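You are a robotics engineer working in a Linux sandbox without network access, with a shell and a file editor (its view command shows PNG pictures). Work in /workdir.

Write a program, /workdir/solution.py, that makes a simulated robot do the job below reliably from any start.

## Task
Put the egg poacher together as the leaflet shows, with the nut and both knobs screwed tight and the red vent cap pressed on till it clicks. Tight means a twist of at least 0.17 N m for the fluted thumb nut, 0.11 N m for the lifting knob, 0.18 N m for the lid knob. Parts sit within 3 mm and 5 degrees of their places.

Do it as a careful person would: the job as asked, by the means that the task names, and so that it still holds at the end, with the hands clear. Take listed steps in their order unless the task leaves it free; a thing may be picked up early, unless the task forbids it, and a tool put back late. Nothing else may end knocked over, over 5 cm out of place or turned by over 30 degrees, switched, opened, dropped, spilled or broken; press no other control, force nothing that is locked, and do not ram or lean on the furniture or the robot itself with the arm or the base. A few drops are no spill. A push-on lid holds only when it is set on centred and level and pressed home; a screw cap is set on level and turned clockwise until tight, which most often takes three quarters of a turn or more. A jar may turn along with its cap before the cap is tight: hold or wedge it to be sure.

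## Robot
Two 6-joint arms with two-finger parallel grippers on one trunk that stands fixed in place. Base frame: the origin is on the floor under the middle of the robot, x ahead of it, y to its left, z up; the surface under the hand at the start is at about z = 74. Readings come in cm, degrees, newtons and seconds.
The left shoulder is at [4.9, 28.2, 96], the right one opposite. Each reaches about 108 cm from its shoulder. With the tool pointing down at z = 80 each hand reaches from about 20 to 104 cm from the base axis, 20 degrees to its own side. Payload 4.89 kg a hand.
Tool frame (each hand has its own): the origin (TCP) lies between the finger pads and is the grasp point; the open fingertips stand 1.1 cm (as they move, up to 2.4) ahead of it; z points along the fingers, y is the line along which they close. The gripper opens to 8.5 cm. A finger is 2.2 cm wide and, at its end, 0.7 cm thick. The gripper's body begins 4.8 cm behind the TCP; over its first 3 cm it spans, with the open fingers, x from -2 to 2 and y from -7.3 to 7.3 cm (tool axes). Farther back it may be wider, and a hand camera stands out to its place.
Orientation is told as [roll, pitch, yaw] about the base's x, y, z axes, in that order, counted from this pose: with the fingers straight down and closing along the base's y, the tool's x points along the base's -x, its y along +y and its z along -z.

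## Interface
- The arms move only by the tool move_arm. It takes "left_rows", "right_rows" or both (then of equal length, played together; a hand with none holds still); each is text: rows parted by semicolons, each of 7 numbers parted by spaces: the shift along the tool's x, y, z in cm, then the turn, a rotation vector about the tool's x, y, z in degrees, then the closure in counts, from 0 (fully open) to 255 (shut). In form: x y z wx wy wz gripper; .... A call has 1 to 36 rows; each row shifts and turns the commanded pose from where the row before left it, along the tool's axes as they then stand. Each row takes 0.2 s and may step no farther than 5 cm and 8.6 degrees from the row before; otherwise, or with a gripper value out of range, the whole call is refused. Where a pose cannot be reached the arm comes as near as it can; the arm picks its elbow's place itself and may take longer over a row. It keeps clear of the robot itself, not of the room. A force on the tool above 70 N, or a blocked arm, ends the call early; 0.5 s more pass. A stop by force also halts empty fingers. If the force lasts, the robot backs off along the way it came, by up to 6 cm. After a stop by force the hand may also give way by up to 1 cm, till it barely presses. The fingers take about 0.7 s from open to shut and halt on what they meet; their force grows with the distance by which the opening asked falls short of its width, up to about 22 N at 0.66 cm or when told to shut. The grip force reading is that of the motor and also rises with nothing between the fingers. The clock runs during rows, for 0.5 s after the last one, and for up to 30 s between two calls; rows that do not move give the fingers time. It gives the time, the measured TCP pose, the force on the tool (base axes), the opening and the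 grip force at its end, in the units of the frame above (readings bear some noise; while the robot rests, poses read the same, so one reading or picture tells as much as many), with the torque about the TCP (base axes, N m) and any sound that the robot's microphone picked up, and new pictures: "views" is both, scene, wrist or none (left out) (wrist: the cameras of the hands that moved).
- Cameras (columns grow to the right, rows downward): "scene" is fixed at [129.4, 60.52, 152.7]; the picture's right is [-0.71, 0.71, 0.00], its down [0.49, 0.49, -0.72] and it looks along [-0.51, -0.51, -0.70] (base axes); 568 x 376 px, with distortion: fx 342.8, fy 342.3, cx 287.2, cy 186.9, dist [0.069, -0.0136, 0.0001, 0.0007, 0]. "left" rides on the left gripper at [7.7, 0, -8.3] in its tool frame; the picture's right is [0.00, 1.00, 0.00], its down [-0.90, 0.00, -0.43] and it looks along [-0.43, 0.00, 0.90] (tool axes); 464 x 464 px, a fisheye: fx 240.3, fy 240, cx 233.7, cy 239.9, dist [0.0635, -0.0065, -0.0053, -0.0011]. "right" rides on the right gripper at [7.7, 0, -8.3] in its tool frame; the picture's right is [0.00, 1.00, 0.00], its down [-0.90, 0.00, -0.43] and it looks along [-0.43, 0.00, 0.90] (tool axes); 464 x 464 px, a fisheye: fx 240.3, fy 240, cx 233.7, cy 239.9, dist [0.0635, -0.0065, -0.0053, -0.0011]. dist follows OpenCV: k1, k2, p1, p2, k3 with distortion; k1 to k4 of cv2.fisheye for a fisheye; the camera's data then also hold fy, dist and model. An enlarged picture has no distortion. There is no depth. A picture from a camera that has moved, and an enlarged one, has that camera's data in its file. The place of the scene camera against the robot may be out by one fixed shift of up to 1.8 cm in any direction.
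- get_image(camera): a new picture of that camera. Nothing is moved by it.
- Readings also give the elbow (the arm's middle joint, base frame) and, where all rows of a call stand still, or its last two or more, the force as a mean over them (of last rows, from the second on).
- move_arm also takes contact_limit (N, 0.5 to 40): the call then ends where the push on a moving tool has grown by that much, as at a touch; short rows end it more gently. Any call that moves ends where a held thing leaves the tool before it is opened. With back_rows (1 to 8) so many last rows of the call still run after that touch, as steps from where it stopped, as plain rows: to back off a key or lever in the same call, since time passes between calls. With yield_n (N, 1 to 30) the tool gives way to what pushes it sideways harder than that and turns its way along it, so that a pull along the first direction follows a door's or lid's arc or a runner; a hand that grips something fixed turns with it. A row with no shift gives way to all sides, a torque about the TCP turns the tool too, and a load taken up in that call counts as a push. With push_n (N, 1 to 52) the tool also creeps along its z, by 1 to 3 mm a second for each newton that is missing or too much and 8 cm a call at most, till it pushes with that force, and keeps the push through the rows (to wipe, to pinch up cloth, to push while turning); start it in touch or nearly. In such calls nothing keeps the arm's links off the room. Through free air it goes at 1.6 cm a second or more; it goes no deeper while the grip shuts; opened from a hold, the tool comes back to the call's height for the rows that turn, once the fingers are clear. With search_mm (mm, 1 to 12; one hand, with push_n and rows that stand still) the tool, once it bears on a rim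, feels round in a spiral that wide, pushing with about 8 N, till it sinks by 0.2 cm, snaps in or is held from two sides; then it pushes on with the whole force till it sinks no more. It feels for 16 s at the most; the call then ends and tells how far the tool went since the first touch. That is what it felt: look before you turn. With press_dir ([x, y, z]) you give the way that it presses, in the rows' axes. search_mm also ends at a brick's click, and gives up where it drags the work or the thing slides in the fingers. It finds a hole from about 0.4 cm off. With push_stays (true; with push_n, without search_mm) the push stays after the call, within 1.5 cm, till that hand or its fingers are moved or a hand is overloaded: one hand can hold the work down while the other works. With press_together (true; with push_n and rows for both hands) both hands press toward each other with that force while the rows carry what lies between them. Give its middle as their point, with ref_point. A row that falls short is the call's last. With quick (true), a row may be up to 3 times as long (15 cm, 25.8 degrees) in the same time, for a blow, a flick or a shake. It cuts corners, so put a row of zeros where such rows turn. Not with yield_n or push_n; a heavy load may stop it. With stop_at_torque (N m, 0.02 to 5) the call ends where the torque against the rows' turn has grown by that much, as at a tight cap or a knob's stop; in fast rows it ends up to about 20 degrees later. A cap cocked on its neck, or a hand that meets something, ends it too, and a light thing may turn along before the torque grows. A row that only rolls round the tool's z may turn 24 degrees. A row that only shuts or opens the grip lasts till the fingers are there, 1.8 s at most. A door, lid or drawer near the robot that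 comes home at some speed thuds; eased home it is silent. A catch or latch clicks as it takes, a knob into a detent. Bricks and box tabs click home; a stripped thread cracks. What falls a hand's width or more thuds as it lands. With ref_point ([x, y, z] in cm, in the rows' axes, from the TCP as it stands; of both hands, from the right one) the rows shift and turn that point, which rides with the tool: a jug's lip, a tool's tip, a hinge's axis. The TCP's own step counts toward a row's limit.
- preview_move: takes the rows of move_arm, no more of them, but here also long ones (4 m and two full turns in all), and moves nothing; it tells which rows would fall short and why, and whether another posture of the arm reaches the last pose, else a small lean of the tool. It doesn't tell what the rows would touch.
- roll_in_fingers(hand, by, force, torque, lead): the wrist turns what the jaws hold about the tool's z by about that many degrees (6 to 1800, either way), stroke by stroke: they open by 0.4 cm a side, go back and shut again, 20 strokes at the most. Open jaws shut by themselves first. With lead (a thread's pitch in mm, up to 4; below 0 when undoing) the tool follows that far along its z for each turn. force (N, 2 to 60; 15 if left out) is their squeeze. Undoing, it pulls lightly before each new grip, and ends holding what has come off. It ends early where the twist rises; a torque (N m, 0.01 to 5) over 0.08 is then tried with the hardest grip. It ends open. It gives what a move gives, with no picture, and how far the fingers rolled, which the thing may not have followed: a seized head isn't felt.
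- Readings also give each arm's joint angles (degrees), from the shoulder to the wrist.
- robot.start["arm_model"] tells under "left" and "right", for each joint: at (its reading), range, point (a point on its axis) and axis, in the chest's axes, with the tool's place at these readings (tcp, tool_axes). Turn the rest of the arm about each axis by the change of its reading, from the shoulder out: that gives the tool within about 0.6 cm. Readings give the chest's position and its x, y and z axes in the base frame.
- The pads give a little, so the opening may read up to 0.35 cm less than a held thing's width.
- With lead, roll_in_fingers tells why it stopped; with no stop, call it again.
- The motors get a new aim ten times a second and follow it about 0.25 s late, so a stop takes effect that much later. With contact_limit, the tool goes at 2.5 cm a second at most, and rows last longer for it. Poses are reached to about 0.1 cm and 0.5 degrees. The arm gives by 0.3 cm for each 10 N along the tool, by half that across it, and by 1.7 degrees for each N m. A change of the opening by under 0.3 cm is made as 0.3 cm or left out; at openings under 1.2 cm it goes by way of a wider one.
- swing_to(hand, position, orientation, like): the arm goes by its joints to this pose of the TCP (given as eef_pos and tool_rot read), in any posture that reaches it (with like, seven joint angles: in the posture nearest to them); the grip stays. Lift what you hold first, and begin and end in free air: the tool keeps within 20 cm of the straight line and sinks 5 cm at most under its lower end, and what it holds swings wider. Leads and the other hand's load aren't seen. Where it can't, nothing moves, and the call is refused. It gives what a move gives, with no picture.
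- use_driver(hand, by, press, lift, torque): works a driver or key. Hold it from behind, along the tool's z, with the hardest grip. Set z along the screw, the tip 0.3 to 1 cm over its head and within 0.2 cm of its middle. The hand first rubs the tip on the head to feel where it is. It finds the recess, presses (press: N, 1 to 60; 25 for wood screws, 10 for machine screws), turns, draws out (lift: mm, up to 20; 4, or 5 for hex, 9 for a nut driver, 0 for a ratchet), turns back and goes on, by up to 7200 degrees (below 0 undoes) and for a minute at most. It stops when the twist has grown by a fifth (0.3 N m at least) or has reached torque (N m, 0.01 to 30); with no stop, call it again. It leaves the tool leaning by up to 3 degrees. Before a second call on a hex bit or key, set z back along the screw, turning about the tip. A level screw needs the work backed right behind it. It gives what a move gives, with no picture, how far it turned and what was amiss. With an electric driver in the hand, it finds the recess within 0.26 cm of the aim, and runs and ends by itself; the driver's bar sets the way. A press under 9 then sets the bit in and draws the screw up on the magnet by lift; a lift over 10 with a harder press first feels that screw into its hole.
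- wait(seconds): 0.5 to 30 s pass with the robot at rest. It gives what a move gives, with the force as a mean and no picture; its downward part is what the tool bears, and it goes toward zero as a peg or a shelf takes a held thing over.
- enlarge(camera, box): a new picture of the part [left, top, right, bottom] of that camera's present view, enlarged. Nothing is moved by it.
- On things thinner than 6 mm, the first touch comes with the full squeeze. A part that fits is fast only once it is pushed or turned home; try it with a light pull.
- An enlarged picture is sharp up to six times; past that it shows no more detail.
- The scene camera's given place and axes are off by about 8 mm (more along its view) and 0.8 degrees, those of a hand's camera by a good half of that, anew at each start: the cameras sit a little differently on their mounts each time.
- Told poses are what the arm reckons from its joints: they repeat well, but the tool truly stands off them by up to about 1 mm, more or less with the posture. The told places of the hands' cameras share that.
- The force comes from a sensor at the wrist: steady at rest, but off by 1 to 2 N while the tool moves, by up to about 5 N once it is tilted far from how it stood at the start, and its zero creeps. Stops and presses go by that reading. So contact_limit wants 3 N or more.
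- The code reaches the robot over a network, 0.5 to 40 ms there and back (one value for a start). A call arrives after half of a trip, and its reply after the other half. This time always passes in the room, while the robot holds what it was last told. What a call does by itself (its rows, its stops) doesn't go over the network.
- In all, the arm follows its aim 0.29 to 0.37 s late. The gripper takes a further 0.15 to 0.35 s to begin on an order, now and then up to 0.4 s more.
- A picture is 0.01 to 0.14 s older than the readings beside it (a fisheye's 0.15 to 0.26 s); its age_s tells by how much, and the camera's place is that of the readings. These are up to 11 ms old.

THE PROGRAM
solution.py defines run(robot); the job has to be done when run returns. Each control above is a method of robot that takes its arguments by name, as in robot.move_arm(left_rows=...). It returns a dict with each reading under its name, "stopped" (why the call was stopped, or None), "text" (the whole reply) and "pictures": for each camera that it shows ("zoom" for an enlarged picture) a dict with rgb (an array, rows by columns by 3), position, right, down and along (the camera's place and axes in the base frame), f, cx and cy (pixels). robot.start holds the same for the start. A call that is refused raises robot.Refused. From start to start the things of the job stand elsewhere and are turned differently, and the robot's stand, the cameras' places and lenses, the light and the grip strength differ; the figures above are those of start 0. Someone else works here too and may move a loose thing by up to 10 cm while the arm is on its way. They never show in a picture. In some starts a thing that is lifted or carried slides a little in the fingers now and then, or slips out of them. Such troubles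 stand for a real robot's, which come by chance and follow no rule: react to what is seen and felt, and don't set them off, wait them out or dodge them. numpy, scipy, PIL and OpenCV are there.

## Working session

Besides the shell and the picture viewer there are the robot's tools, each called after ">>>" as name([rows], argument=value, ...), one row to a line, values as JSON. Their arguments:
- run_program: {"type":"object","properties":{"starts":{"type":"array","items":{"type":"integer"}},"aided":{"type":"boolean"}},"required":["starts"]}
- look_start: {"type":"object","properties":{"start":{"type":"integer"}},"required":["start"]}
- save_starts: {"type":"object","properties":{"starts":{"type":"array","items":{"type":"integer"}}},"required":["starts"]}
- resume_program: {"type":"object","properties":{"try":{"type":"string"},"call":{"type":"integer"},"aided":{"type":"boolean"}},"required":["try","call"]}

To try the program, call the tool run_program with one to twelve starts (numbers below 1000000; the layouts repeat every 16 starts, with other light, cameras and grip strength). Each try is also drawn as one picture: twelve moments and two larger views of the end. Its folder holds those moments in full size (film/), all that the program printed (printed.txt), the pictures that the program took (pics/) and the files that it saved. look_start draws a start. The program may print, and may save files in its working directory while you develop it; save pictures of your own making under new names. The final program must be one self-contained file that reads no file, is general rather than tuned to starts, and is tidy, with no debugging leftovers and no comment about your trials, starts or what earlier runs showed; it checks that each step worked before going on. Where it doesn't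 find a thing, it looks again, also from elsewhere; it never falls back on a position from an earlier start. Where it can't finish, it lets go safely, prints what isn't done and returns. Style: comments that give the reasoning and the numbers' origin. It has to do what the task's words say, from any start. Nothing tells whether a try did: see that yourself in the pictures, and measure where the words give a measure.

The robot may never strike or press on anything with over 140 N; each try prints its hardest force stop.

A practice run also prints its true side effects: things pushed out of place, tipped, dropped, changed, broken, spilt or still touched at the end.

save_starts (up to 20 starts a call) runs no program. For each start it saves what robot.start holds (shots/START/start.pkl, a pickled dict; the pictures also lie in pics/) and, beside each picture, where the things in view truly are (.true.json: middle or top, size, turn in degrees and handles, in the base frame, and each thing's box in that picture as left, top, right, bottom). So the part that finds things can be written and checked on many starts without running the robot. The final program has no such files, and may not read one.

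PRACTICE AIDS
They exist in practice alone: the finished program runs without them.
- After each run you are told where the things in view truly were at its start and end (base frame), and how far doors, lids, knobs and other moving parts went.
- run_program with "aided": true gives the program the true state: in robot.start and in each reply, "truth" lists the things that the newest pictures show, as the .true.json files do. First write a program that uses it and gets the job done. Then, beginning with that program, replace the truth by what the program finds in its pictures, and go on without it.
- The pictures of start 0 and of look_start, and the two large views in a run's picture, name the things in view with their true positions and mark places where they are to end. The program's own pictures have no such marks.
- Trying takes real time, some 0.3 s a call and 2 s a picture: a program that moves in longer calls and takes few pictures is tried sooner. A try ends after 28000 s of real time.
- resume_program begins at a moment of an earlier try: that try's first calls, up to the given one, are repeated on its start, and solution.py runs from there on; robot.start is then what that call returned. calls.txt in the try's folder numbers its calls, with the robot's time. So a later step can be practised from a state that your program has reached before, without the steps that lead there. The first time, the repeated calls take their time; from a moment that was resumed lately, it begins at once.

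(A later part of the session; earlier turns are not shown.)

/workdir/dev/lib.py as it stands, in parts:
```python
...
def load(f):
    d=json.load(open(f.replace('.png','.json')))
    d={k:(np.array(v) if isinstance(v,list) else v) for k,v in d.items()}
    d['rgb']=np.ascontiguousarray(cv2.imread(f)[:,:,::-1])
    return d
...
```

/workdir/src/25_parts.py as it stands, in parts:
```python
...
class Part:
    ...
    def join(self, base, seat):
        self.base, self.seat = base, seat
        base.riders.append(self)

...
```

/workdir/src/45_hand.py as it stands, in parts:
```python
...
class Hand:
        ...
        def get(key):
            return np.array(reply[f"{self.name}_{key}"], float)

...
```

```bash
cd /workdir; cat > dev/tl.py <<'E'
import sys,json,glob,os,numpy as np,math
d=sys.argv[1];a,b=int(sys.argv[2]),int(sys.argv[3])
calls={int(l.split()[0]):l.split() for l in open(d+'/calls.txt')}
pics={int(os.path.basename(f).split('_')[0]):f for f in glob.glob(d+'/pics/*.json')}
last=None;ms=[]
for n in range(a,b):
    if n not in calls: break
    c=calls[n]
    if c[3] not in('enlarge','get_image'): ms.append(f"{c[3][0]}{float(c[1])-float(calls[n-1][1]):.1f}");continue
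    f=pics.get(n+1)
    if not f: continue
    j=json.load(open(f));p=np.array(j['position']);r=np.array(j['right']);dn=np.array(j['down']);al=np.array(j['along'])
    z=-0.43*dn+0.9*al;x=-0.9*dn-0.43*al
    t=p-7.7*x+8.3*z
    if last is None or np.linalg.norm(t-last)>0.5 or ms:
        print(n,c[1],' '.join(ms),'| tcp',np.round(t,1),'yaw',round(math.degrees(math.atan2(-x[1],-x[0]))),'tilt',round(math.degrees(math.acos(min(1,-z[2])))))
    last=t;ms=[]
E
python3 dev/tl.py runs/076_start185 110 930 | cut -c1-220; ls runs/076_start185/pics | tail -3
```

```text
112 171.2 m4.9 | tcp [67.1  2.3 86.8] yaw 36 tilt 4
116 189.9 m3.2 m15.5 | tcp [97.7 11.3 84. ] yaw -50 tilt 24
120 195.8 m1.3 m2.3 m2.3 | tcp [68.1 26.7 89.1] yaw -14 tilt 4
130 219.7 m2.1 m8.0 m2.0 m2.3 m1.1 m4.0 m2.1 m2.3 | tcp [50.9 51.9 93.9] yaw 12 tilt 4
137 239.0 m7.7 m5.9 m1.4 m2.2 m2.1 | tcp [96.8 16.6 81.7] yaw 60 tilt 17
141 254.9 m2.2 m8.0 m5.7 | tcp [98.2 16.4 76.9] yaw 59 tilt 17
157 296.3 m2.4 m1.1 m4.3 m1.1 m3.9 m1.0 m1.9 m8.1 m5.6 m2.3 m1.1 m4.3 m2.0 m2.3 | tcp [72.5 -2.1 81.5] yaw 90 tilt 27
161 303.5 m4.1 m3.1 | tcp [72.4 -4.3 76.8] yaw 90 tilt 27
178 359.5 m3.8 m1.3 m7.4 m4.9 m15.6 m3.9 m3.5 m4.4 m11.2 | tcp [72.3 -2.  81.2] yaw 90 tilt 27
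185 368.5 m3.9 m3.8 m1.3 | tcp [72.3 -1.8 81.3] yaw 90 tilt 27
187 369.8 m1.3 | tcp [87.   4.8 93.6] yaw 30 tilt 13
189 387.1 m17.3 | tcp [77.3 19.  85.9] yaw 30 tilt 24
193 393.6 m1.7 m2.5 m2.3 | tcp [78.9 19.1 84.1] yaw 27 tilt 24
202 412.3 m2.1 m4.5 m2.1 m1.1 m4.3 m2.3 m2.3 | tcp [78.6 22.6 83.9] yaw -4 tilt 24
204 418.9 m6.6 | tcp [79.1 19.7 83.9] yaw 26 tilt 24
212 437.1 m1.6 m2.4 m2.1 m2.2 m7.9 m2.0 | tcp [87.1 20.8 98.4] yaw -50 tilt 13
214 437.2  | tcp [96.1 15.1 83.6] yaw -80 tilt 24
216 442.9 m5.7 | tcp [96.1 15.1 83.6] yaw -80 tilt 24
225 460.0 m2.3 m1.1 m4.1 m2.0 m2.3 m4.1 | tcp [85.4 31.1 77.2] yaw 42 tilt 4
228 464.1 m4.1 | tcp [69.3 42.3 82.1] yaw 12 tilt 4
235 475.4 m6.0 | tcp [69.2 42.3 82.3] yaw 12 tilt 4
237 480.5 m5.1 | tcp [72.2 -8.6 81.8] yaw -90 tilt 4
246 515.2 m8.0 m1.0 m19.6 m1.4 m2.5 m2.2 | tcp [79.2 26.2 85.6] yaw 89 tilt 4
259 548.1 m2.3 m6.3 m2.4 m1.1 m1.0 m5.0 m1.1 m5.0 m1.3 m1.7 m5.7 | tcp [78.2 15.1 98.2] yaw -21 tilt 4
265 560.1 m2.5 m1.1 m4.1 m2.1 m2.2 | tcp [72.2 50.6 95.1] yaw 7 tilt 4
267 565.8 m5.7 | tcp [72.2 50.6 95.1] yaw 7 tilt 4
276 584.7 m3.6 m6.4 m6.7 m1.3 | tcp [80.4 55.6 92.4] yaw -115 tilt 4
283 622.0 m26.7 m4.5 m1.3 m2.3 m2.4 | tcp [71.  51.4 76.9] yaw -1 tilt 22
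286 630.4 m2.2 m6.2 | tcp [91.9 29.1 81.6] yaw -75 tilt 22
297 651.2 m2.3 m1.4 m1.1 m6.8 m2.1 m2.3 m4.7 | tcp [72.2 50.7 82.1] yaw -16 tilt 19
307 667.0 m3.6 m1.4 m2.5 m2.0 m2.2 m3.9 | tcp [89.7  5.8 93.8] yaw -23 tilt 13
309 667.0  | tcp [93.8  5.1 83.5] yaw -21 tilt 24
476 963.9 m1.7 m1.1 m2.0 m5.1 m1.6 m1.3 m0.9 m2.0 m4.1 m1.1 m2.0 m6.3 m0.9 m2.0 m4.1 m1.1 m2.0 m5.5 m0.9 m2.0 m4.1 m1.0 m2.3 m6.3 m0.9 m2.0 m4.1 m1.0 m2.1 m5.1 m0.8 m2.1 m4.1 m1.0 m2.3 m4.7 m0.8 m2.1 m4.1 m1.1 m2.0 m1.3 
484 981.1 m1.7 m1.1 m7.4 m2.1 m2.3 m2.6 | tcp [57.1 52.8 77.5] yaw 17 tilt 4
489 987.5 m5.9 | tcp [85.   8.1 86.2] yaw 12 tilt 4
511 1029.2 m1.7 m2.2 m2.1 m2.1 m4.3 m2.3 m1.1 m4.3 m2.0 m2.3 m3.1 m1.4 m2.3 m2.3 m2.1 m6.1 | tcp [81.  10.  94.2] yaw -23 tilt 4
674 1323.6 m1.9 m1.0 m2.2 m5.1 m1.7 m1.4 m0.9 m2.1 m3.8 m1.1 m2.3 m5.9 m0.8 m2.1 m3.9 m1.0 m2.3 m4.9 m0.8 m2.3 m3.9 m1.0 m2.3 m4.0 m0.9 m2.3 m3.8 m1.1 m2.3 m4.4 m0.9 m2.1 m3.8 m1.1 m2.1 m5.6 m0.9 m2.1 m3.8 m1.1 m2.3 m1.2
677 1329.4 m2.1 m3.7 | tcp [80.7 10.1 96.2] yaw -23 tilt 4
679 1329.5  | tcp [74.8 65.2 84.5] yaw 126 tilt 4
687 1347.2 m2.6 m1.0 m7.3 m1.8 m2.3 m2.7 | tcp [90.7 13.2 88.8] yaw 42 tilt 4
698 1367.5 m4.5 m1.9 m2.5 m2.0 m2.2 m6.9 | tcp [86.6 12.6 90.5] yaw -20 tilt 4
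708 1386.0 m2.8 m1.0 m7.4 m2.1 m2.3 m2.9 | tcp [79.5  3.  88.9] yaw -137 tilt 4
720 1418.4 m10.4 m5.7 m2.0 m2.3 m2.0 m2.2 m7.3 | tcp [78.9  5.7 90.5] yaw -26 tilt 4
733 1456.0 m2.5 m1.9 m1.1 m4.1 m2.1 m2.3 m2.7 m14.8 m5.7 | tcp [80.1 13.7 88.9] yaw -47 tilt 4
740 1468.8 m1.3 m2.5 m2.3 m2.1 m4.6 | tcp [79.3 12.8 90.5] yaw -22 tilt 4
749 1484.6 m2.0 m1.1 m6.3 m2.0 m2.3 m2.1 | tcp [99.  45.3 79.5] yaw 61 tilt 22
753 1499.4 m10.1 m4.5 | tcp [89.6  3.  88.9] yaw -47 tilt 22
776 1548.8 m1.3 m2.3 m2.2 m2.2 m4.8 m2.1 m1.0 m4.0 m2.0 m2.3 m5.3 m6.8 m1.3 m2.3 m2.1 m2.1 m5.1 | tcp [85.8  8.9 95.9] yaw 27 tilt 13
822 1657.8 m2.0 m1.0 m2.9 m5.4 m1.7 m1.3 m0.8 m2.1 m4.1 m1.0 m2.1 m6.5 m0.9 m2.2 m4.3 m1.1 m2.0 m6.1 m0.9 m2.0 m4.3 m1.1 m2.2 m7.3 m0.9 m2.2 m4.3 m1.1 m2.0 m6.1 m0.9 m2.0 m3.9 m1.1 m2.0 m1.3 m1.2 m1.3 m1.3 m0.8 m2.5 m2.3
834 1677.9 m2.7 m1.3 m2.2 m2.3 m1.3 m1.2 m1.5 m2.5 m2.0 m2.5 | tcp [85.   8.  93.5] yaw -18 tilt 4
904 1813.8 m7.4 m6.9 m1.3 m2.3 m2.1 m2.1 m6.3 m2.5 m1.0 m4.5 m2.1 m2.2 m6.7 m6.8 m1.3 m2.4 m2.3 m2.1 m5.5 m1.9 m1.1 m4.0 m2.3 m2.3 m2.0 m2.8 m1.0 m1.1 m2.7 m2.7 m1.0 m1.1 m1.1 m2.6 m1.3 m2.8 m1.0 m1.1 m0.8 m7.1 m1.6 m1.9
913 1823.9 m2.7 m1.0 m1.1 m1.1 m2.6 m1.3 | tcp [71.5 -2.4 81.6] yaw -32 tilt 7
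987_zoom.png
988_zoom.json
988_zoom.png
```

```bash
cd /workdir; sed -i 's|^pics=.*|fs=[f for f in sorted(glob.glob(d+"/pics/*.json")) if not os.path.basename(f).startswith("000")];pc=[n for n in calls if calls[n][3] in ("enlarge","get_image")];print(len(fs),len(pc));pics={n+1:f for n,f in zip(pc,fs)}|; s|print(n,c\[1\],|print(n,os.path.basename(f)[:3],c[1],|' dev/tl.py; python3 dev/tl.py runs/076_start185 100 330 | cut -c1-200
```

```text
275 275
100 119 148.0  | tcp [94.  23.8 91.1] yaw -12 tilt 13
102 121 151.4 m3.4 | tcp [68.1 26.7 89.1] yaw -14 tilt 4
104 124 154.9 m3.5 | tcp [83.1 31.4 89.1] yaw -8 tilt 4
106 126 158.2 m3.3 | tcp [79.  41.1 86.1] yaw -1 tilt 4
108 128 161.2 m3.0 | tcp [93.3 43.8 88.3] yaw 1 tilt 13
110 131 166.3 m5.1 | tcp [50.9 51.9 93.9] yaw 12 tilt 4
112 133 171.2 m4.9 | tcp [94.1 55.3 85.6] yaw 8 tilt 13
114 135 174.4 m3.2 | tcp [73.9 62.6 89.1] yaw 17 tilt 4
116 138 189.9 m15.5 | tcp [96.8 16.6 81.7] yaw 60 tilt 17
120 142 195.8 m1.3 m2.3 m2.3 | tcp [98.2 16.4 76.9] yaw 59 tilt 17
124 147 207.9 m2.1 m8.0 m2.0 | tcp [74.1 -4.2 81.6] yaw -89 tilt 17
130 154 219.7 m2.3 m1.1 m4.0 m2.1 m2.3 | tcp [74.1 -4.1 81.8] yaw -89 tilt 17
133 158 233.3 m7.7 m5.9 | tcp [72.5 -2.1 81.5] yaw 90 tilt 27
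137 162 239.0 m1.4 m2.2 m2.1 | tcp [72.4 -4.3 76.8] yaw 90 tilt 27
141 167 254.9 m2.2 m8.0 m5.7 | tcp [96.4 -8.  81.3] yaw -120 tilt 27
151 179 284.3 m2.4 m1.1 m4.3 m1.1 m3.9 m1.0 m1.9 m8.1 m5.6 | tcp [72.3 -2.  81.2] yaw 90 tilt 27
157 186 296.3 m2.3 m1.1 m4.3 m2.0 m2.3 | tcp [72.3 -1.8 81.3] yaw 90 tilt 27
159 188 300.4 m4.1 | tcp [87.   4.8 93.6] yaw 30 tilt 13
161 190 303.5 m3.1 | tcp [77.3 19.  85.9] yaw 30 tilt 24
163 192 307.3 m3.8 | tcp [78.9 19.  84.1] yaw 27 tilt 24
165 194 308.6 m1.3 | tcp [78.9 19.1 84.1] yaw 27 tilt 24
168 198 320.9 m7.4 m4.9 | tcp [79.1 24.4 84.2] yaw -33 tilt 24
170 201 336.5 m15.6 | tcp [76.2 23.  85.9] yaw -1 tilt 24
172 203 340.4 m3.9 | tcp [78.6 22.6 83.9] yaw -4 tilt 24
174 205 343.9 m3.5 | tcp [79.1 19.7 83.9] yaw 26 tilt 24
176 207 348.3 m4.4 | tcp [79.6 25.3 83.9] yaw -34 tilt 24
178 210 359.5 m11.2 | tcp [82.9  5.2 98.4] yaw 20 tilt 13
180 212 363.4 m3.9 | tcp [87.1 20.8 98.4] yaw -50 tilt 13
183 215 367.2 m3.8 | tcp [96.1 15.1 83.6] yaw -80 tilt 24
185 217 368.5 m1.3 | tcp [96.1 15.1 83.6] yaw -80 tilt 24
187 219 369.8 m1.3 | tcp [96.1 15.1 83.6] yaw -80 tilt 24
189 222 387.1 m17.3 | tcp [85.4 31.1 82.1] yaw 42 tilt 4
193 226 393.6 m1.7 m2.5 m2.3 | tcp [85.4 31.1 77.2] yaw 42 tilt 4
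196 229 400.2 m2.1 m4.5 | tcp [69.3 42.3 82.1] yaw 12 tilt 4
202 236 412.3 m2.1 m1.1 m4.3 m2.3 m2.3 | tcp [69.2 42.3 82.3] yaw 12 tilt 4
204 238 418.9 m6.6 | tcp [72.2 -8.6 81.8] yaw -90 tilt 4
208 242 425.0 m1.6 m2.4 m2.1 | tcp [72.3 -8.6 76.6] yaw -90 tilt 4
212 247 437.1 m2.2 m7.9 m2.0 | tcp [79.2 26.2 85.6] yaw 89 tilt 4
216 251 442.9 m5.7 | tcp [75.4 51.3 81.6] yaw 0 tilt 4
223 259 458.8 m2.3 m1.1 m4.1 m2.0 m2.3 m4.1 | tcp [78.2 15.1 98.2] yaw -21 tilt 4
228 264 464.1 m4.1 | tcp [72.2 50.6 95.1] yaw 7 tilt 4
235 271 475.4 m6.0 | tcp [73.5 50.8 92.5] yaw 5 tilt 4
237 273 480.5 m5.1 | tcp [81.  47.2 92.5] yaw 125 tilt 4
240 277 489.5 m8.0 m1.0 | tcp [80.4 55.6 92.4] yaw -115 tilt 4
242 279 509.1 m19.6 | tcp [69.1 51.5 81.5] yaw -1 tilt 22
246 284 515.2 m1.4 m2.5 m2.2 | tcp [71.  51.4 76.9] yaw -1 tilt 22
249 287 523.8 m2.3 m6.3 | tcp [91.9 29.1 81.6] yaw -75 tilt 22
259 298 548.1 m2.4 m1.1 m1.0 m5.0 m1.1 m5.0 m1.3 m1.7 m5.7 | tcp [72.2 50.7 82.1] yaw -16 tilt 19
265 304 560.1 m2.5 m1.1 m4.1 m2.1 m2.2 | tcp [72.6 50.6 81.7] yaw -15 tilt 22
267 306 565.8 m5.7 | tcp [89.7  5.8 93.8] yaw -23 tilt 13
271 310 570.3 m3.6 | tcp [93.8  5.1 83.5] yaw -21 tilt 24
274 314 583.4 m6.4 m6.7 | tcp [94.8 -0.4 83.6] yaw 39 tilt 24
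276 316 584.7 m1.3 | tcp [94.6 -0.4 83.6] yaw 39 tilt 24
279 320 616.0 m26.7 m4.5 | tcp [78.4 49.1 81.5] yaw -15 tilt 4
283 324 622.0 m1.3 m2.3 m2.4 | tcp [78.6 49.1 76.6] yaw -15 tilt 4
286 327 630.4 m2.2 m6.2 | tcp [80.7 24.4 85.7] yaw 88 tilt 4
296 338 651.2 m2.3 m1.4 m1.1 m6.8 m2.1 m2.3 m4.7 | tcp [81.  27.8 97.2] yaw -10 tilt 4
300 342 655.0 m3.6 | tcp [80.3 41.  82.2] yaw 32 tilt 4
304 346 660.9 m1.4 m2.5 m2.0 | tcp [80.4 41.  77.1] yaw 32 tilt 4
307 349 667.0 m2.2 m3.9 | tcp [85.6 21.8 86.8] yaw 6 tilt 4
```

```bash
cd /workdir; python3 dev/tl.py runs/076_start185 330 930 | sed 's/\(m[0-9.]* \)\{14,\}/MANY /' | cut -c1-200; sed -n 330,480p src/60_work.py; cat dev/y2.py | head -40
```

```text
275 275
430 477 879.8 MANY | tcp [84.  22.2 92.3] yaw -14 tilt 4
434 481 888.6 m8.5 | tcp [57.2 52.7 82.2] yaw 17 tilt 4
438 485 894.8 m1.5 m2.4 m2.3 | tcp [57.1 52.8 77.5] yaw 17 tilt 4
441 489 904.2 m2.3 m7.1 | tcp [85.   8.1 86.2] yaw 12 tilt 4
450 498 921.8 m1.4 m1.1 m7.6 m2.3 m2.3 m2.9 | tcp [80.9  9.9 94.3] yaw -23 tilt 4
463 511 943.0 m4.2 m1.2 m2.3 m2.3 m1.2 m1.7 m1.2 m2.1 m2.1 m2.7 | tcp [81.  10.  94.2] yaw -23 tilt 4
467 515 949.4 m6.2 | tcp [ 57.6 -21.2  82. ] yaw -23 tilt 7
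472 521 956.2 m1.4 m1.1 m2.3 m2.0 | tcp [ 57.1 -21.   76.9] yaw -23 tilt 7
475 524 963.9 m2.3 m5.4 | tcp [85.2  7.9 86. ] yaw -26 tilt 7
484 533 981.1 m1.7 m1.1 m7.4 m2.1 m2.3 m2.6 | tcp [80.6  9.9 96.3] yaw -23 tilt 4
489 538 987.5 m5.9 | tcp [96.7 55.2 82.4] yaw 34 tilt 13
493 542 993.5 m1.7 m2.2 m2.1 | tcp [97.6 55.8 77.3] yaw 34 tilt 13
496 545 999.9 m2.1 m4.3 | tcp [83.3 47.7 82.2] yaw 33 tilt 13
502 552 1011.9 m2.3 m1.1 m4.3 m2.0 m2.3 | tcp [83.2 47.8 82.2] yaw 33 tilt 12
504 554 1015.0 m3.1 | tcp [84.2 48.4 82.1] yaw 33 tilt 4
508 558 1021.0 m1.4 m2.3 m2.3 | tcp [84.2 48.4 77.1] yaw 33 tilt 4
511 561 1029.2 m2.1 m6.1 | tcp [85.   8.  86.5] yaw -3 tilt 4
606 659 1212.7 MANY | tcp [80.6  9.9 96.2] yaw -23 tilt 4
621 674 1232.6 m2.6 m1.3 m2.2 m2.3 m1.3 m1.6 m1.5 m2.0 m2.1 m2.5 | tcp [80.7 10.1 96.2] yaw -23 tilt 4
627 680 1239.1 m6.0 | tcp [74.8 65.2 84.5] yaw 126 tilt 4
631 685 1245.1 m1.7 m2.2 m2.1 | tcp [74.8 65.2 79.5] yaw 126 tilt 4
634 688 1254.3 m2.1 m7.1 | tcp [90.7 13.2 88.8] yaw 42 tilt 4
643 697 1273.3 m2.6 m1.1 m7.2 m2.1 m2.2 m3.7 | tcp [86.6 12.6 90.5] yaw -20 tilt 4
648 702 1278.5 m4.9 | tcp [68.  40.3 84.5] yaw -123 tilt 4
652 706 1284.5 m1.6 m2.3 m2.1 | tcp [68.  40.3 79.5] yaw -123 tilt 4
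655 709 1292.5 m2.1 m5.9 | tcp [79.5  3.  88.9] yaw -137 tilt 4
664 719 1312.6 m2.7 m1.0 m7.2 m2.1 m2.2 m4.9 | tcp [78.9  5.7 90.5] yaw -26 tilt 4
669 724 1316.3 m3.4 | tcp [68.  26.8 84.5] yaw -15 tilt 4
674 729 1323.6 m1.7 m1.1 m2.5 m2.0 | tcp [68.1 26.9 79.5] yaw -16 tilt 4
677 732 1329.4 m2.1 m3.7 | tcp [80.1 13.7 88.9] yaw -47 tilt 4
686 741 1347.2 m2.6 m1.0 m7.3 m1.8 m2.3 m2.7 | tcp [79.3 12.8 90.5] yaw -22 tilt 4
691 746 1352.0 m4.5 | tcp [98.1 43.7 84.2] yaw 61 tilt 23
695 750 1358.4 m1.9 m2.5 m2.0 | tcp [99.  45.3 79.5] yaw 61 tilt 22
698 753 1367.5 m2.2 m6.9 | tcp [89.6  3.  88.9] yaw -47 tilt 22
707 763 1386.0 m2.8 m1.0 m7.4 m2.1 m2.3 m2.9 | tcp [86.5  5.3 90.6] yaw -24 tilt 4
713 769 1402.5 m10.4 m5.7 | tcp [ 86.9 -14.6  84.6] yaw -86 tilt 13
717 773 1408.8 m2.0 m2.3 m2.0 | tcp [ 86.8 -15.5  79.9] yaw -87 tilt 13
720 776 1418.4 m2.2 m7.3 | tcp [85.8  8.9 95.9] yaw 27 tilt 13
730 786 1435.5 m2.5 m1.9 m1.1 m4.1 m2.1 m2.3 m2.7 | tcp [ 77.6   3.3 101.2] yaw 32 tilt 13
733 790 1456.0 m14.8 m5.7 | tcp [69.   3.6 81.8] yaw -15 tilt 4
737 794 1462.1 m1.3 m2.5 m2.3 | tcp [68.8  3.6 76.8] yaw -15 tilt 4
740 797 1468.8 m2.1 m4.6 | tcp [85.   8.  92.9] yaw -17 tilt 4
749 806 1484.6 m2.0 m1.1 m6.3 m2.0 m2.3 m2.1 | tcp [83.1  8.9 97.9] yaw -23 tilt 4
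753 810 1499.4 m10.1 m4.5 | tcp [ 77.6 -36.8  82.1] yaw 0 tilt 4
757 814 1505.3 m1.3 m2.3 m2.2 | tcp [ 77.7 -36.8  77.1] yaw 0 tilt 4
760 817 1512.4 m2.2 m4.8 | tcp [ 63.3 -17.5  82. ] yaw 0 tilt 4
766 823 1523.8 m2.1 m1.0 m4.0 m2.0 m2.3 | tcp [ 63.2 -17.6  82.1] yaw 0 tilt 4
769 827 1535.9 m5.3 m6.8 | tcp [ 63.3 -17.6  82.1] yaw -30 tilt 4
773 831 1541.6 m1.3 m2.3 m2.1 | tcp [ 63.2 -17.5  77.2] yaw -30 tilt 4
776 834 1548.8 m2.1 m5.1 | tcp [85.   8.  93.5] yaw -18 tilt 4
822 881 1657.8 MANY | tcp [ 80.3   9.9 102.7] yaw -23 tilt 4
834 893 1677.9 m2.7 m1.3 m2.2 m2.3 m1.3 m1.2 m1.5 m2.5 m2.0 m2.5 | tcp [ 80.3  10.1 102.8] yaw -23 tilt 4
838 897 1692.9 m7.4 m6.9 | tcp [97.1 -2.  80.4] yaw 73 tilt 50
842 901 1698.6 m1.3 m2.3 m2.1 | tcp [98.2  1.7 77. ] yaw 73 tilt 50
845 905 1707.0 m2.1 m6.3 | tcp [67.9 -6.7 80.1] yaw 43 tilt 50
851 911 1719.3 m2.5 m1.0 m4.5 m2.1 m2.2 | tcp [67.9 -6.7 80.2] yaw 43 tilt 50
854 914 1732.8 m6.7 m6.8 | tcp [71.5 -2.4 81.6] yaw -32 tilt 7
858 918 1738.8 m1.3 m2.4 m2.3 | tcp [71.7 -2.9 76.8] yaw -32 tilt 7
861 921 1746.4 m2.1 m5.5 | tcp [91.1  7.8 90.1] yaw -17 tilt 7
871 931 1760.2 m1.9 m1.1 m4.0 m2.3 m2.3 m2.0 | tcp [88.   9.1 94.1] yaw -22 tilt 12
877 937 1767.9 m2.8 m1.0 m1.1 m2.7 | tcp [88.   9.1 94.1] yaw -22 tilt 13
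885 945 1777.8 m2.7 m1.0 m1.1 m1.1 m2.6 m1.3 | tcp [88.   9.1 94.2] yaw -22 tilt 13
904 965 1813.8 MANY | tcp [88.   9.1 94.2] yaw -22 tilt 13
912 973 1823.8 m2.7 m1.0 m1.1 m1.1 m2.6 m1.3 | tcp [88.1  9.1 94.1] yaw -22 tilt 13
926 987 1848.6 m2.8 m1.0 m1.1 m1.0 m6.3 m1.7 m1.6 m1.7 m1.7 m1.8 m2.7 m1.3 | tcp [88.   9.1 94.2] yaw -22 tilt 13
            hand = self.go_to_see(part.middle, 20 + kind.shape.radius, heading, 24 if kind.girth else 0, part)
            views += self.views_of(hand, part, 3.5)
        pose, _ = climb(kind, views, hint.pose, 3.0 * (hint.floor is None))
        views, middle = views[1:], apply(pose if hint.floor is None else hint.pose, kind.shape.middle)
        starts = guesses(kind, views, middle, 2.5, hint.floor)
        fits = [climb(kind, views, start) for start in starts]
        fits += settled(kind, views, [hint.pose] + starts, hint.floor)
        pose = max([pose] + [found for found, _ in fits],
                   key=lambda pose: (self.could_rest(part, pose), math.prod(evidence(kind.whole, views, pose))))
        part.fallen = tilt_of(pose) > 5 or pose[2, 3] > self.table + 0.4 or flat_gap(pose, self.the(PAN).pose) < 9
        if part.fallen:
            part.pose, _ = locate(kind, views, pose, 0.3, 180, ANY_POSE)
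        else:
            part.pose, _ = locate(kind, views, level(*pose[:2, 3], self.table, yaw_of(pose)), 0.3, 180)
        part.fallen |= bool(self.uncovering(part))
        return self.could_rest(part, part.pose) * shows(part, views, part.pose)

    def on_the_table(self, point):
        """Whether a point lies near the part of the table that is known, and not on the leaflet's
        pictures. Farther out there may be things in the arms' way that were never looked at."""
        beyond = -cv2.pointPolygonTest(self.bare.astype(np.float32), point[:2], True)
        return beyond < 15 and not self.the(LEAFLET).covers(point)

    def peeks(self, part, last):
        """Under the pan's bracket and handle, a small part shows only to a slanting look from the side."""
        pan = self.the(PAN).pose
        for x, side in itertools.product((13, 21), (90, -90)):
            middle = apply(pan, (x, 0, part.kind.shape.middle[2]))
            if part.kind.girth and math.dist(middle[:2], last[:2, 3]) < 20:
                with suppress(Trouble):
                    yield self.go_to_see(middle, 24, yaw_of(pan) + side, 24, part), [Clue(FAINT, middle, 4.5)]

    def leads(self, part, last):
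        """Brings a camera to one place after another; gives its hand and the clues
        to a lost part that it has in view. No spot comes up more than twice."""
        tried = []
        for count, hand in enumerate(self.searching(part.middle)):
            view = hand.picture()
            clues = [clue for clue in self.clues(view, part, last) if view.inside(view.pixels(clue.middle), 40)
                     and self.on_the_table(clue.middle) and sum(math.dist(clue.middle, old) < 2 for old in tried) < 2]
            tried += [clue.middle for clue in clues]
            yield hand, clues
            if count == 0:
                yield from self.peeks(part, last)

    def find_again(self, part):
        """Looks for a loose part that was moved or has fallen, first at the likeliest and nearest
        spots. A doubtful find is taken only when the whole search has brought no better one."""
        last, finds = part.pose, []
        for hand, clues in self.leads(part, last):
            hints = [self.hint(hand, part, clue) for clue in clues]
            for hint in sorted(hints, key=lambda hint: flat_gap(hint.pose, last) / 100 - hint.merit)[:3]:
                with suppress(Trouble):      # a false hint may lie out of reach
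                    if hint.merit > FAINT + LEAST_SHARE - 0.05 and (share := self.examine(part, hint)):
                        finds.append((share, part.pose, part.fallen))
                        if share > SURE_SHARE:
                            part.lost = False
                            return
            part.pose = last
        if not finds:
            raise Trouble(f"the {part.kind.name} was not found again")
        _, part.pose, part.fallen = max(finds, key=lambda find: find[0])
        part.lost = False

    def find_pan(self):
        """Looks for the pan by its edges, since what is in it changes its colours."""
        pan = self.the(PAN)
        last, look = pan.pose, HANDLED_PAN if pan.riders else PAN      # even a loose handle shows the turn best
        for hand in self.searching(pan.middle):
            pose = search(look.shape, [hand.picture()], [last @ turn(z=a) for a in range(-90, 91, 4)], 12, 0.5, 80)
            pan.move(locate(look, [hand.close_up(all_round(look, pose), 1.5)], pose, 1.5, 180)[0])
            pose, share = locate(pan.look, self.views_of(hand, pan, 1.0), pan.pose, 1.0, 10)
            if share > LEAST_SHARE + 0.1:
                pan.move(pose)
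                for part in self.parts:
                    part.lost &= part.loose
                return
            pan.move(last)
        raise Trouble("the pan was not found")

    def doubt_pan(self):
        """The pan may have been turned, which hardly shows from near by. Once the lid is on, that is seen instead."""
        self.the(PAN).lost |= self.the(LID).loose

    def look_around(self, point):
        """Makes sure of the parts that may have been moved, by up to 10 cm, into the way of a hand at point."""
        for part in self.parts:
            if (part.loose or part.kind is PAN) and not part.lost and part.distance(point[None])[0] < 16:
                with suppress(Trouble):
                    self.measure(self.go_to_see(part.middle, 20 + part.kind.shape.radius, part=part), part, sweep=10)


STEPS[2:]=[]
ATTEMPTS=3
HARD_SEAT=3
_as=Fitter.assemble
def _a2(W):
    _as(W);W.move_pan(shift(-4))
Fitter.assemble=_a2
```

```bash
cd /workdir; python3 - <<'E'
import cv2,glob,numpy as np
ids=[138,142,147,154,158,162,167,179,186,188,238,242,247,251,259,264,279,284,287,298,304,306,310,320]
ims=[]
for i in ids:
    f=glob.glob(f'runs/076_start185/pics/{i:03d}_*.png')[0]
    im=cv2.resize(cv2.imread(f),(300,300));cv2.putText(im,str(i),(3,18),0,0.6,(0,255,255),2);ims.append(im)
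cv2.imwrite('/tmp/m185.png',np.vstack([np.hstack(ims[k:k+6]) for k in range(0,24,6)]))
E
cat src/70_fit.py
```

```text
# ----------------------------------------------------------------------------
# Handling: taking a part, seeing how it lies in the fingers, setting it down
# ----------------------------------------------------------------------------

BEYOND = 0.6             # cm past its goal that a part is lowered if it meets nothing: twice the error of its hold


def in_fingers(hold):
    """How a held part can stray: it slides along the pads and swings about the
    line through them; across them it can only seem to move."""
    x, y, z = hold[:3, :3].T
    swing = np.r_[np.cross(apply(hold, (0, 0, 1)), y) * math.radians(1), y]
    return np.array([np.r_[0.15 * x, 0, 0, 0], np.r_[0.15 * z, 0, 0, 0], 1.5 * swing,
                     np.r_[0.03 * y, 0, 0, 0], np.r_[0, 0, 0, 0.5 * z]]).T


class Handler(Surveyor):
    def seize(self, part, hand, grip):
        """Grips a part and sees how it lies in the fingers."""
        kind, planned = part.kind, part.pose
        back = planned @ grip.hold @ shift(z=-BACK_OFF)
        sweep = 180 if kind in (CUP, LID, NUT, LIFTING_KNOB) else 10
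        part.misses.append((hand, planned @ grip.hold))      # unless all goes well
        if self.screens(part, (back @ hand.camera)[:3, 3])[1] > 0.6 or not part.loose:
            self.travel(hand, back, grip.opening)
            self.measure(hand, part, sweep=sweep)
        else:                # from there it is hidden, so it is measured first from another side
            self.measure(self.go_to_see(part.middle, 18 + kind.shape.radius, part=part), part, sweep=sweep)
            self.travel(hand, back, grip.opening)
        far, angle = gap(planned, part.pose)
        if angle > 35 or (far > 0.5 or angle > 4) and self.table_costs(hand, part, part.pose, [grip])[0] == np.inf:
            raise Trouble(f"the {kind.name} needs another grip")
        self.grasp(hand, part, grip, part.pose @ grip.hold)
        part.misses = []
        # The fingers have centred the part, and turned it if it has flats.
        views = self.views_of(hand, part, 0.7)
        pose, share = locate(kind, views, part.pose, 0.5, 25 * (kind is PLATE), on_the_level(part.pose))
        if share > LEAST_SHARE:
            part.pose = pose
        hand.part, hand.grip, hand.hold = part, grip, inv(part.pose) @ hand.pose
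        pose, share = fit(kind.shape, views, part.pose, in_fingers(hand.hold))
        hand.taken = hand.hold, inv(part.pose) @ pose, share

    def take(self, part, move):
        hand = move.hand
        self.seize(part, hand, move.grip)
        hand.line(hand.aim @ shift(z=-BACK_OFF), 0.8)
        self.check_hold(hand)

    def grasp(self, hand, part, grip, tool):
        """Comes in along the fingers and shuts them; backs out if they meet anything or nothing."""
        hand.settle(tool @ shift(z=1 - BACK_OFF))
        if not hand.line(tool, 0.5, contact_limit=TOUCH + 2)["stopped"] and gap(hand.pose, tool)[0] < 0.5:
            if gap(hand.pose, tool)[0] > 0.15:
                hand.settle(tool)
            hand.move_fingers(0)
            # The pads give by up to 0.35 cm, and a cup gripped across its rim gives too.
            # Rolled fingers meet a part's sides at heights up to 1.5 cm apart, and stay wider.
            if 0.92 * grip.width - 0.35 < hand.opening < grip.width + 0.35 + 1.5 * abs(tool[2, 1]):
                return
            hand.move_fingers(grip.opening)
        hand.line(tool @ shift(z=-BACK_OFF), 0.8)
        part.lost = part.loose
        if part.loose:
            self.look_around(tool[:3, 3])
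        raise Trouble(f"the {part.kind.name} was not gripped")

    def see_hold(self, hand):
        """Sees how the held part lies now; gives by how much it has slid since it was taken (cm).
        The same fit was made then, so the fit's own error cancels."""
        self.check_hold(hand)
        shape, (hold, bias, first_share) = hand.part.kind.shape, hand.taken
        expected, views = hand.pose @ inv(hold), self.views_of(hand, hand.part, 1.0)
        pose, share = fit(shape, views, expected, in_fingers(hold))
        if share < 0.85 * first_share:
            grain = max(0.1, shape.radius / 45)
            steps = math.degrees(1.3 * grain / shape.radius) * np.arange(-9, 10)
            turned = [hand.pose @ turn(y=swing, z=spin) @ inv(hold)
                      for swing in steps[abs(steps) < 15] for spin in steps[abs(steps) < 5]]
            found = ranked(shape, views, turned, 1.0, grain, 80, hand.pose[:3, [0, 2]].T)[0]
            searched = fit(shape, views, found, in_fingers(hold))
            pose, share = searched if searched[1] > share + 0.05 else (pose, share)
        if share < 0.55 * first_share:
            return np.inf
        hand.hold = bias @ inv(pose) @ hand.pose
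        return np.linalg.norm(apply(hand.held_pose, shape.corners) - apply(expected, shape.corners), axis=1).max()

    def lower(self, hand, goal, height):
        """Lowers the held part from height above goal till it touches; gives the height that is left."""
        above, hand.tare = raised(goal @ hand.hold, height), None
        if not hand.line(above, 0.5, contact_limit=TOUCH + 2)["stopped"]:
            hand.settle(above)
            self.check_hold(hand)
            hand.tare = hand.force
            depth = height + BEYOND
            hand.line(raised(hand.aim, -depth), max(0.1, depth / (ROWS_A_CALL - 1)), contact_limit=TOUCH)
        self.check_hold(hand)
        return hand.held_pose[2, 3] - goal[2, 3]

    def let_go(self, hand, back):
        """Opens without pressing, and draws the hand away to the pose back."""
        hand.part.pose = hand.held_pose
        if hand.push > 3:
            hand.line(raised(hand.aim, -GIVE[2] * (1 - hand.push)))
        hand.move_fingers(hand.grip.opening)
        hand.part = hand.tare = None
        hand.line(back, 0.8, still=1)

    def touch_down(self, hand, pose):
        """Brings the held part down on the table at pose, by touch. Gives whether it lies as planned."""
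        kind, back = hand.part.kind, pose @ hand.hold @ shift(z=-BACK_OFF)
        self.travel(hand, back)
        seen = self.see_hold(hand) < np.inf
        left = self.lower(hand, pose, 1.5)
        # If its hold is not known, an early touch may also be its own hanging edge.
        if left > (1.0 if seen else 1.0 + 0.25 * kind.shape.radius):
            self.blocked.append(apply(pose, kind.shape.corners))
            hand.line(back, 0.5)
            raise Trouble("something lies on the spot")
        return seen and abs(left) < 0.4

    def put_down(self, hand, pose, doubted=False):
        """Sets the held part on the table; a doubted or tilted one is then looked at from all sides."""
        part = hand.part
        part.lost = not self.touch_down(hand, pose) or doubted or tilt_of(pose) > 1
        self.let_go(hand, hand.pose @ shift(z=-BACK_OFF))
        part.pose, part.fallen = level(*part.pose[:2, 3], self.table, yaw_of(part.pose)), False
        if not part.lost and self.screens(part, (hand.pose @ hand.camera)[:3, 3])[1] > 0.6:
            self.measure(hand, part, sweep=10)

    def park(self, hand, doubted=True):
        """Sets what the hand holds on a free spot near by."""
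        hand.part.pose = hand.held_pose
        move = self.stand(hand.part, [Move(0, hand, hand.grip._replace(hold=hand.hold), None)])
        self.put_down(hand, move.goal, doubted)

    def move_pan(self, move):
        """Turns or slides the pan by its handle, which even without the nut sits snugly on two pins."""
        pan, handle = self.the(PAN), self.the(HANDLE)
        poses = np.array([pan.pose @ nudge(k * six_of(move)) @ HANDLE_SEAT for k in np.linspace(0, 1, 26)])
        hand, grip = self.best_grip(handle, poses[::5])
        tools = poses @ inv(poses[0]) @ handle.pose @ grip.hold
        self.travel(hand, tools[0] @ shift(z=-BACK_OFF), grip.opening)
        self.grasp(hand, handle, grip, tools[0])
        hand.play(tools, still=1, contact_limit=4 * TOUCH)
        moved = hand.pose @ inv(tools[0]) @ pan.pose
        pan.move(level(*moved[:2, 3], self.table, yaw_of(moved)))
        hand.move_fingers(grip.opening)
        hand.line(hand.aim @ shift(z=-BACK_OFF), 0.8)
        self.find_pan()

    def stand_up(self, part):
        """Sets a fallen or awkward part on a free spot. If the pan has to make way, it is put back."""
        away = self.making_way(part)
        if away is not None:
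            self.blocked += [self.under_handle(), apply(self.the(PAN).pose, PAN.shape.corners)]
            self.move_pan(away)
        part.lost = True         # if no grip is found, it is looked at anew
        move = self.stand(part, self.takes(part))
        part.lost = False
        if self.the(PAN).distance(part.middle[None])[0] < 5:     # it slides at less force than the fingers can feel
            self.doubt_pan()
        self.take(part, move)
        self.put_down(move.hand, move.goal, True)
        if away is not None:
            self.move_pan(inv(away))

    def empty(self, hand):
        self.check_hold(hand)
        if hand.part and hand.part.base:      # it may be on its thread
            self.let_go(hand, raised(hand.pose, BACK_OFF))
        elif hand.part:
            self.park(hand)

    def put_right(self):
        """Empties the hands, looks for what was missed, and stands up what has fallen."""
        for hand in self.hands:
            self.empty(hand)
        for _ in range(6):
            if any(part.lost and not part.loose for part in self.parts):
                self.find_pan()
            for part in self.parts:
                if part.lost:
                    self.find_again(part)
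            fallen = [part for part in self.parts if part.fallen]
            if not fallen:
                return
            self.stand_up(fallen[0])
        raise Trouble(f"the {fallen[0].kind.name} can't be stood up")
```

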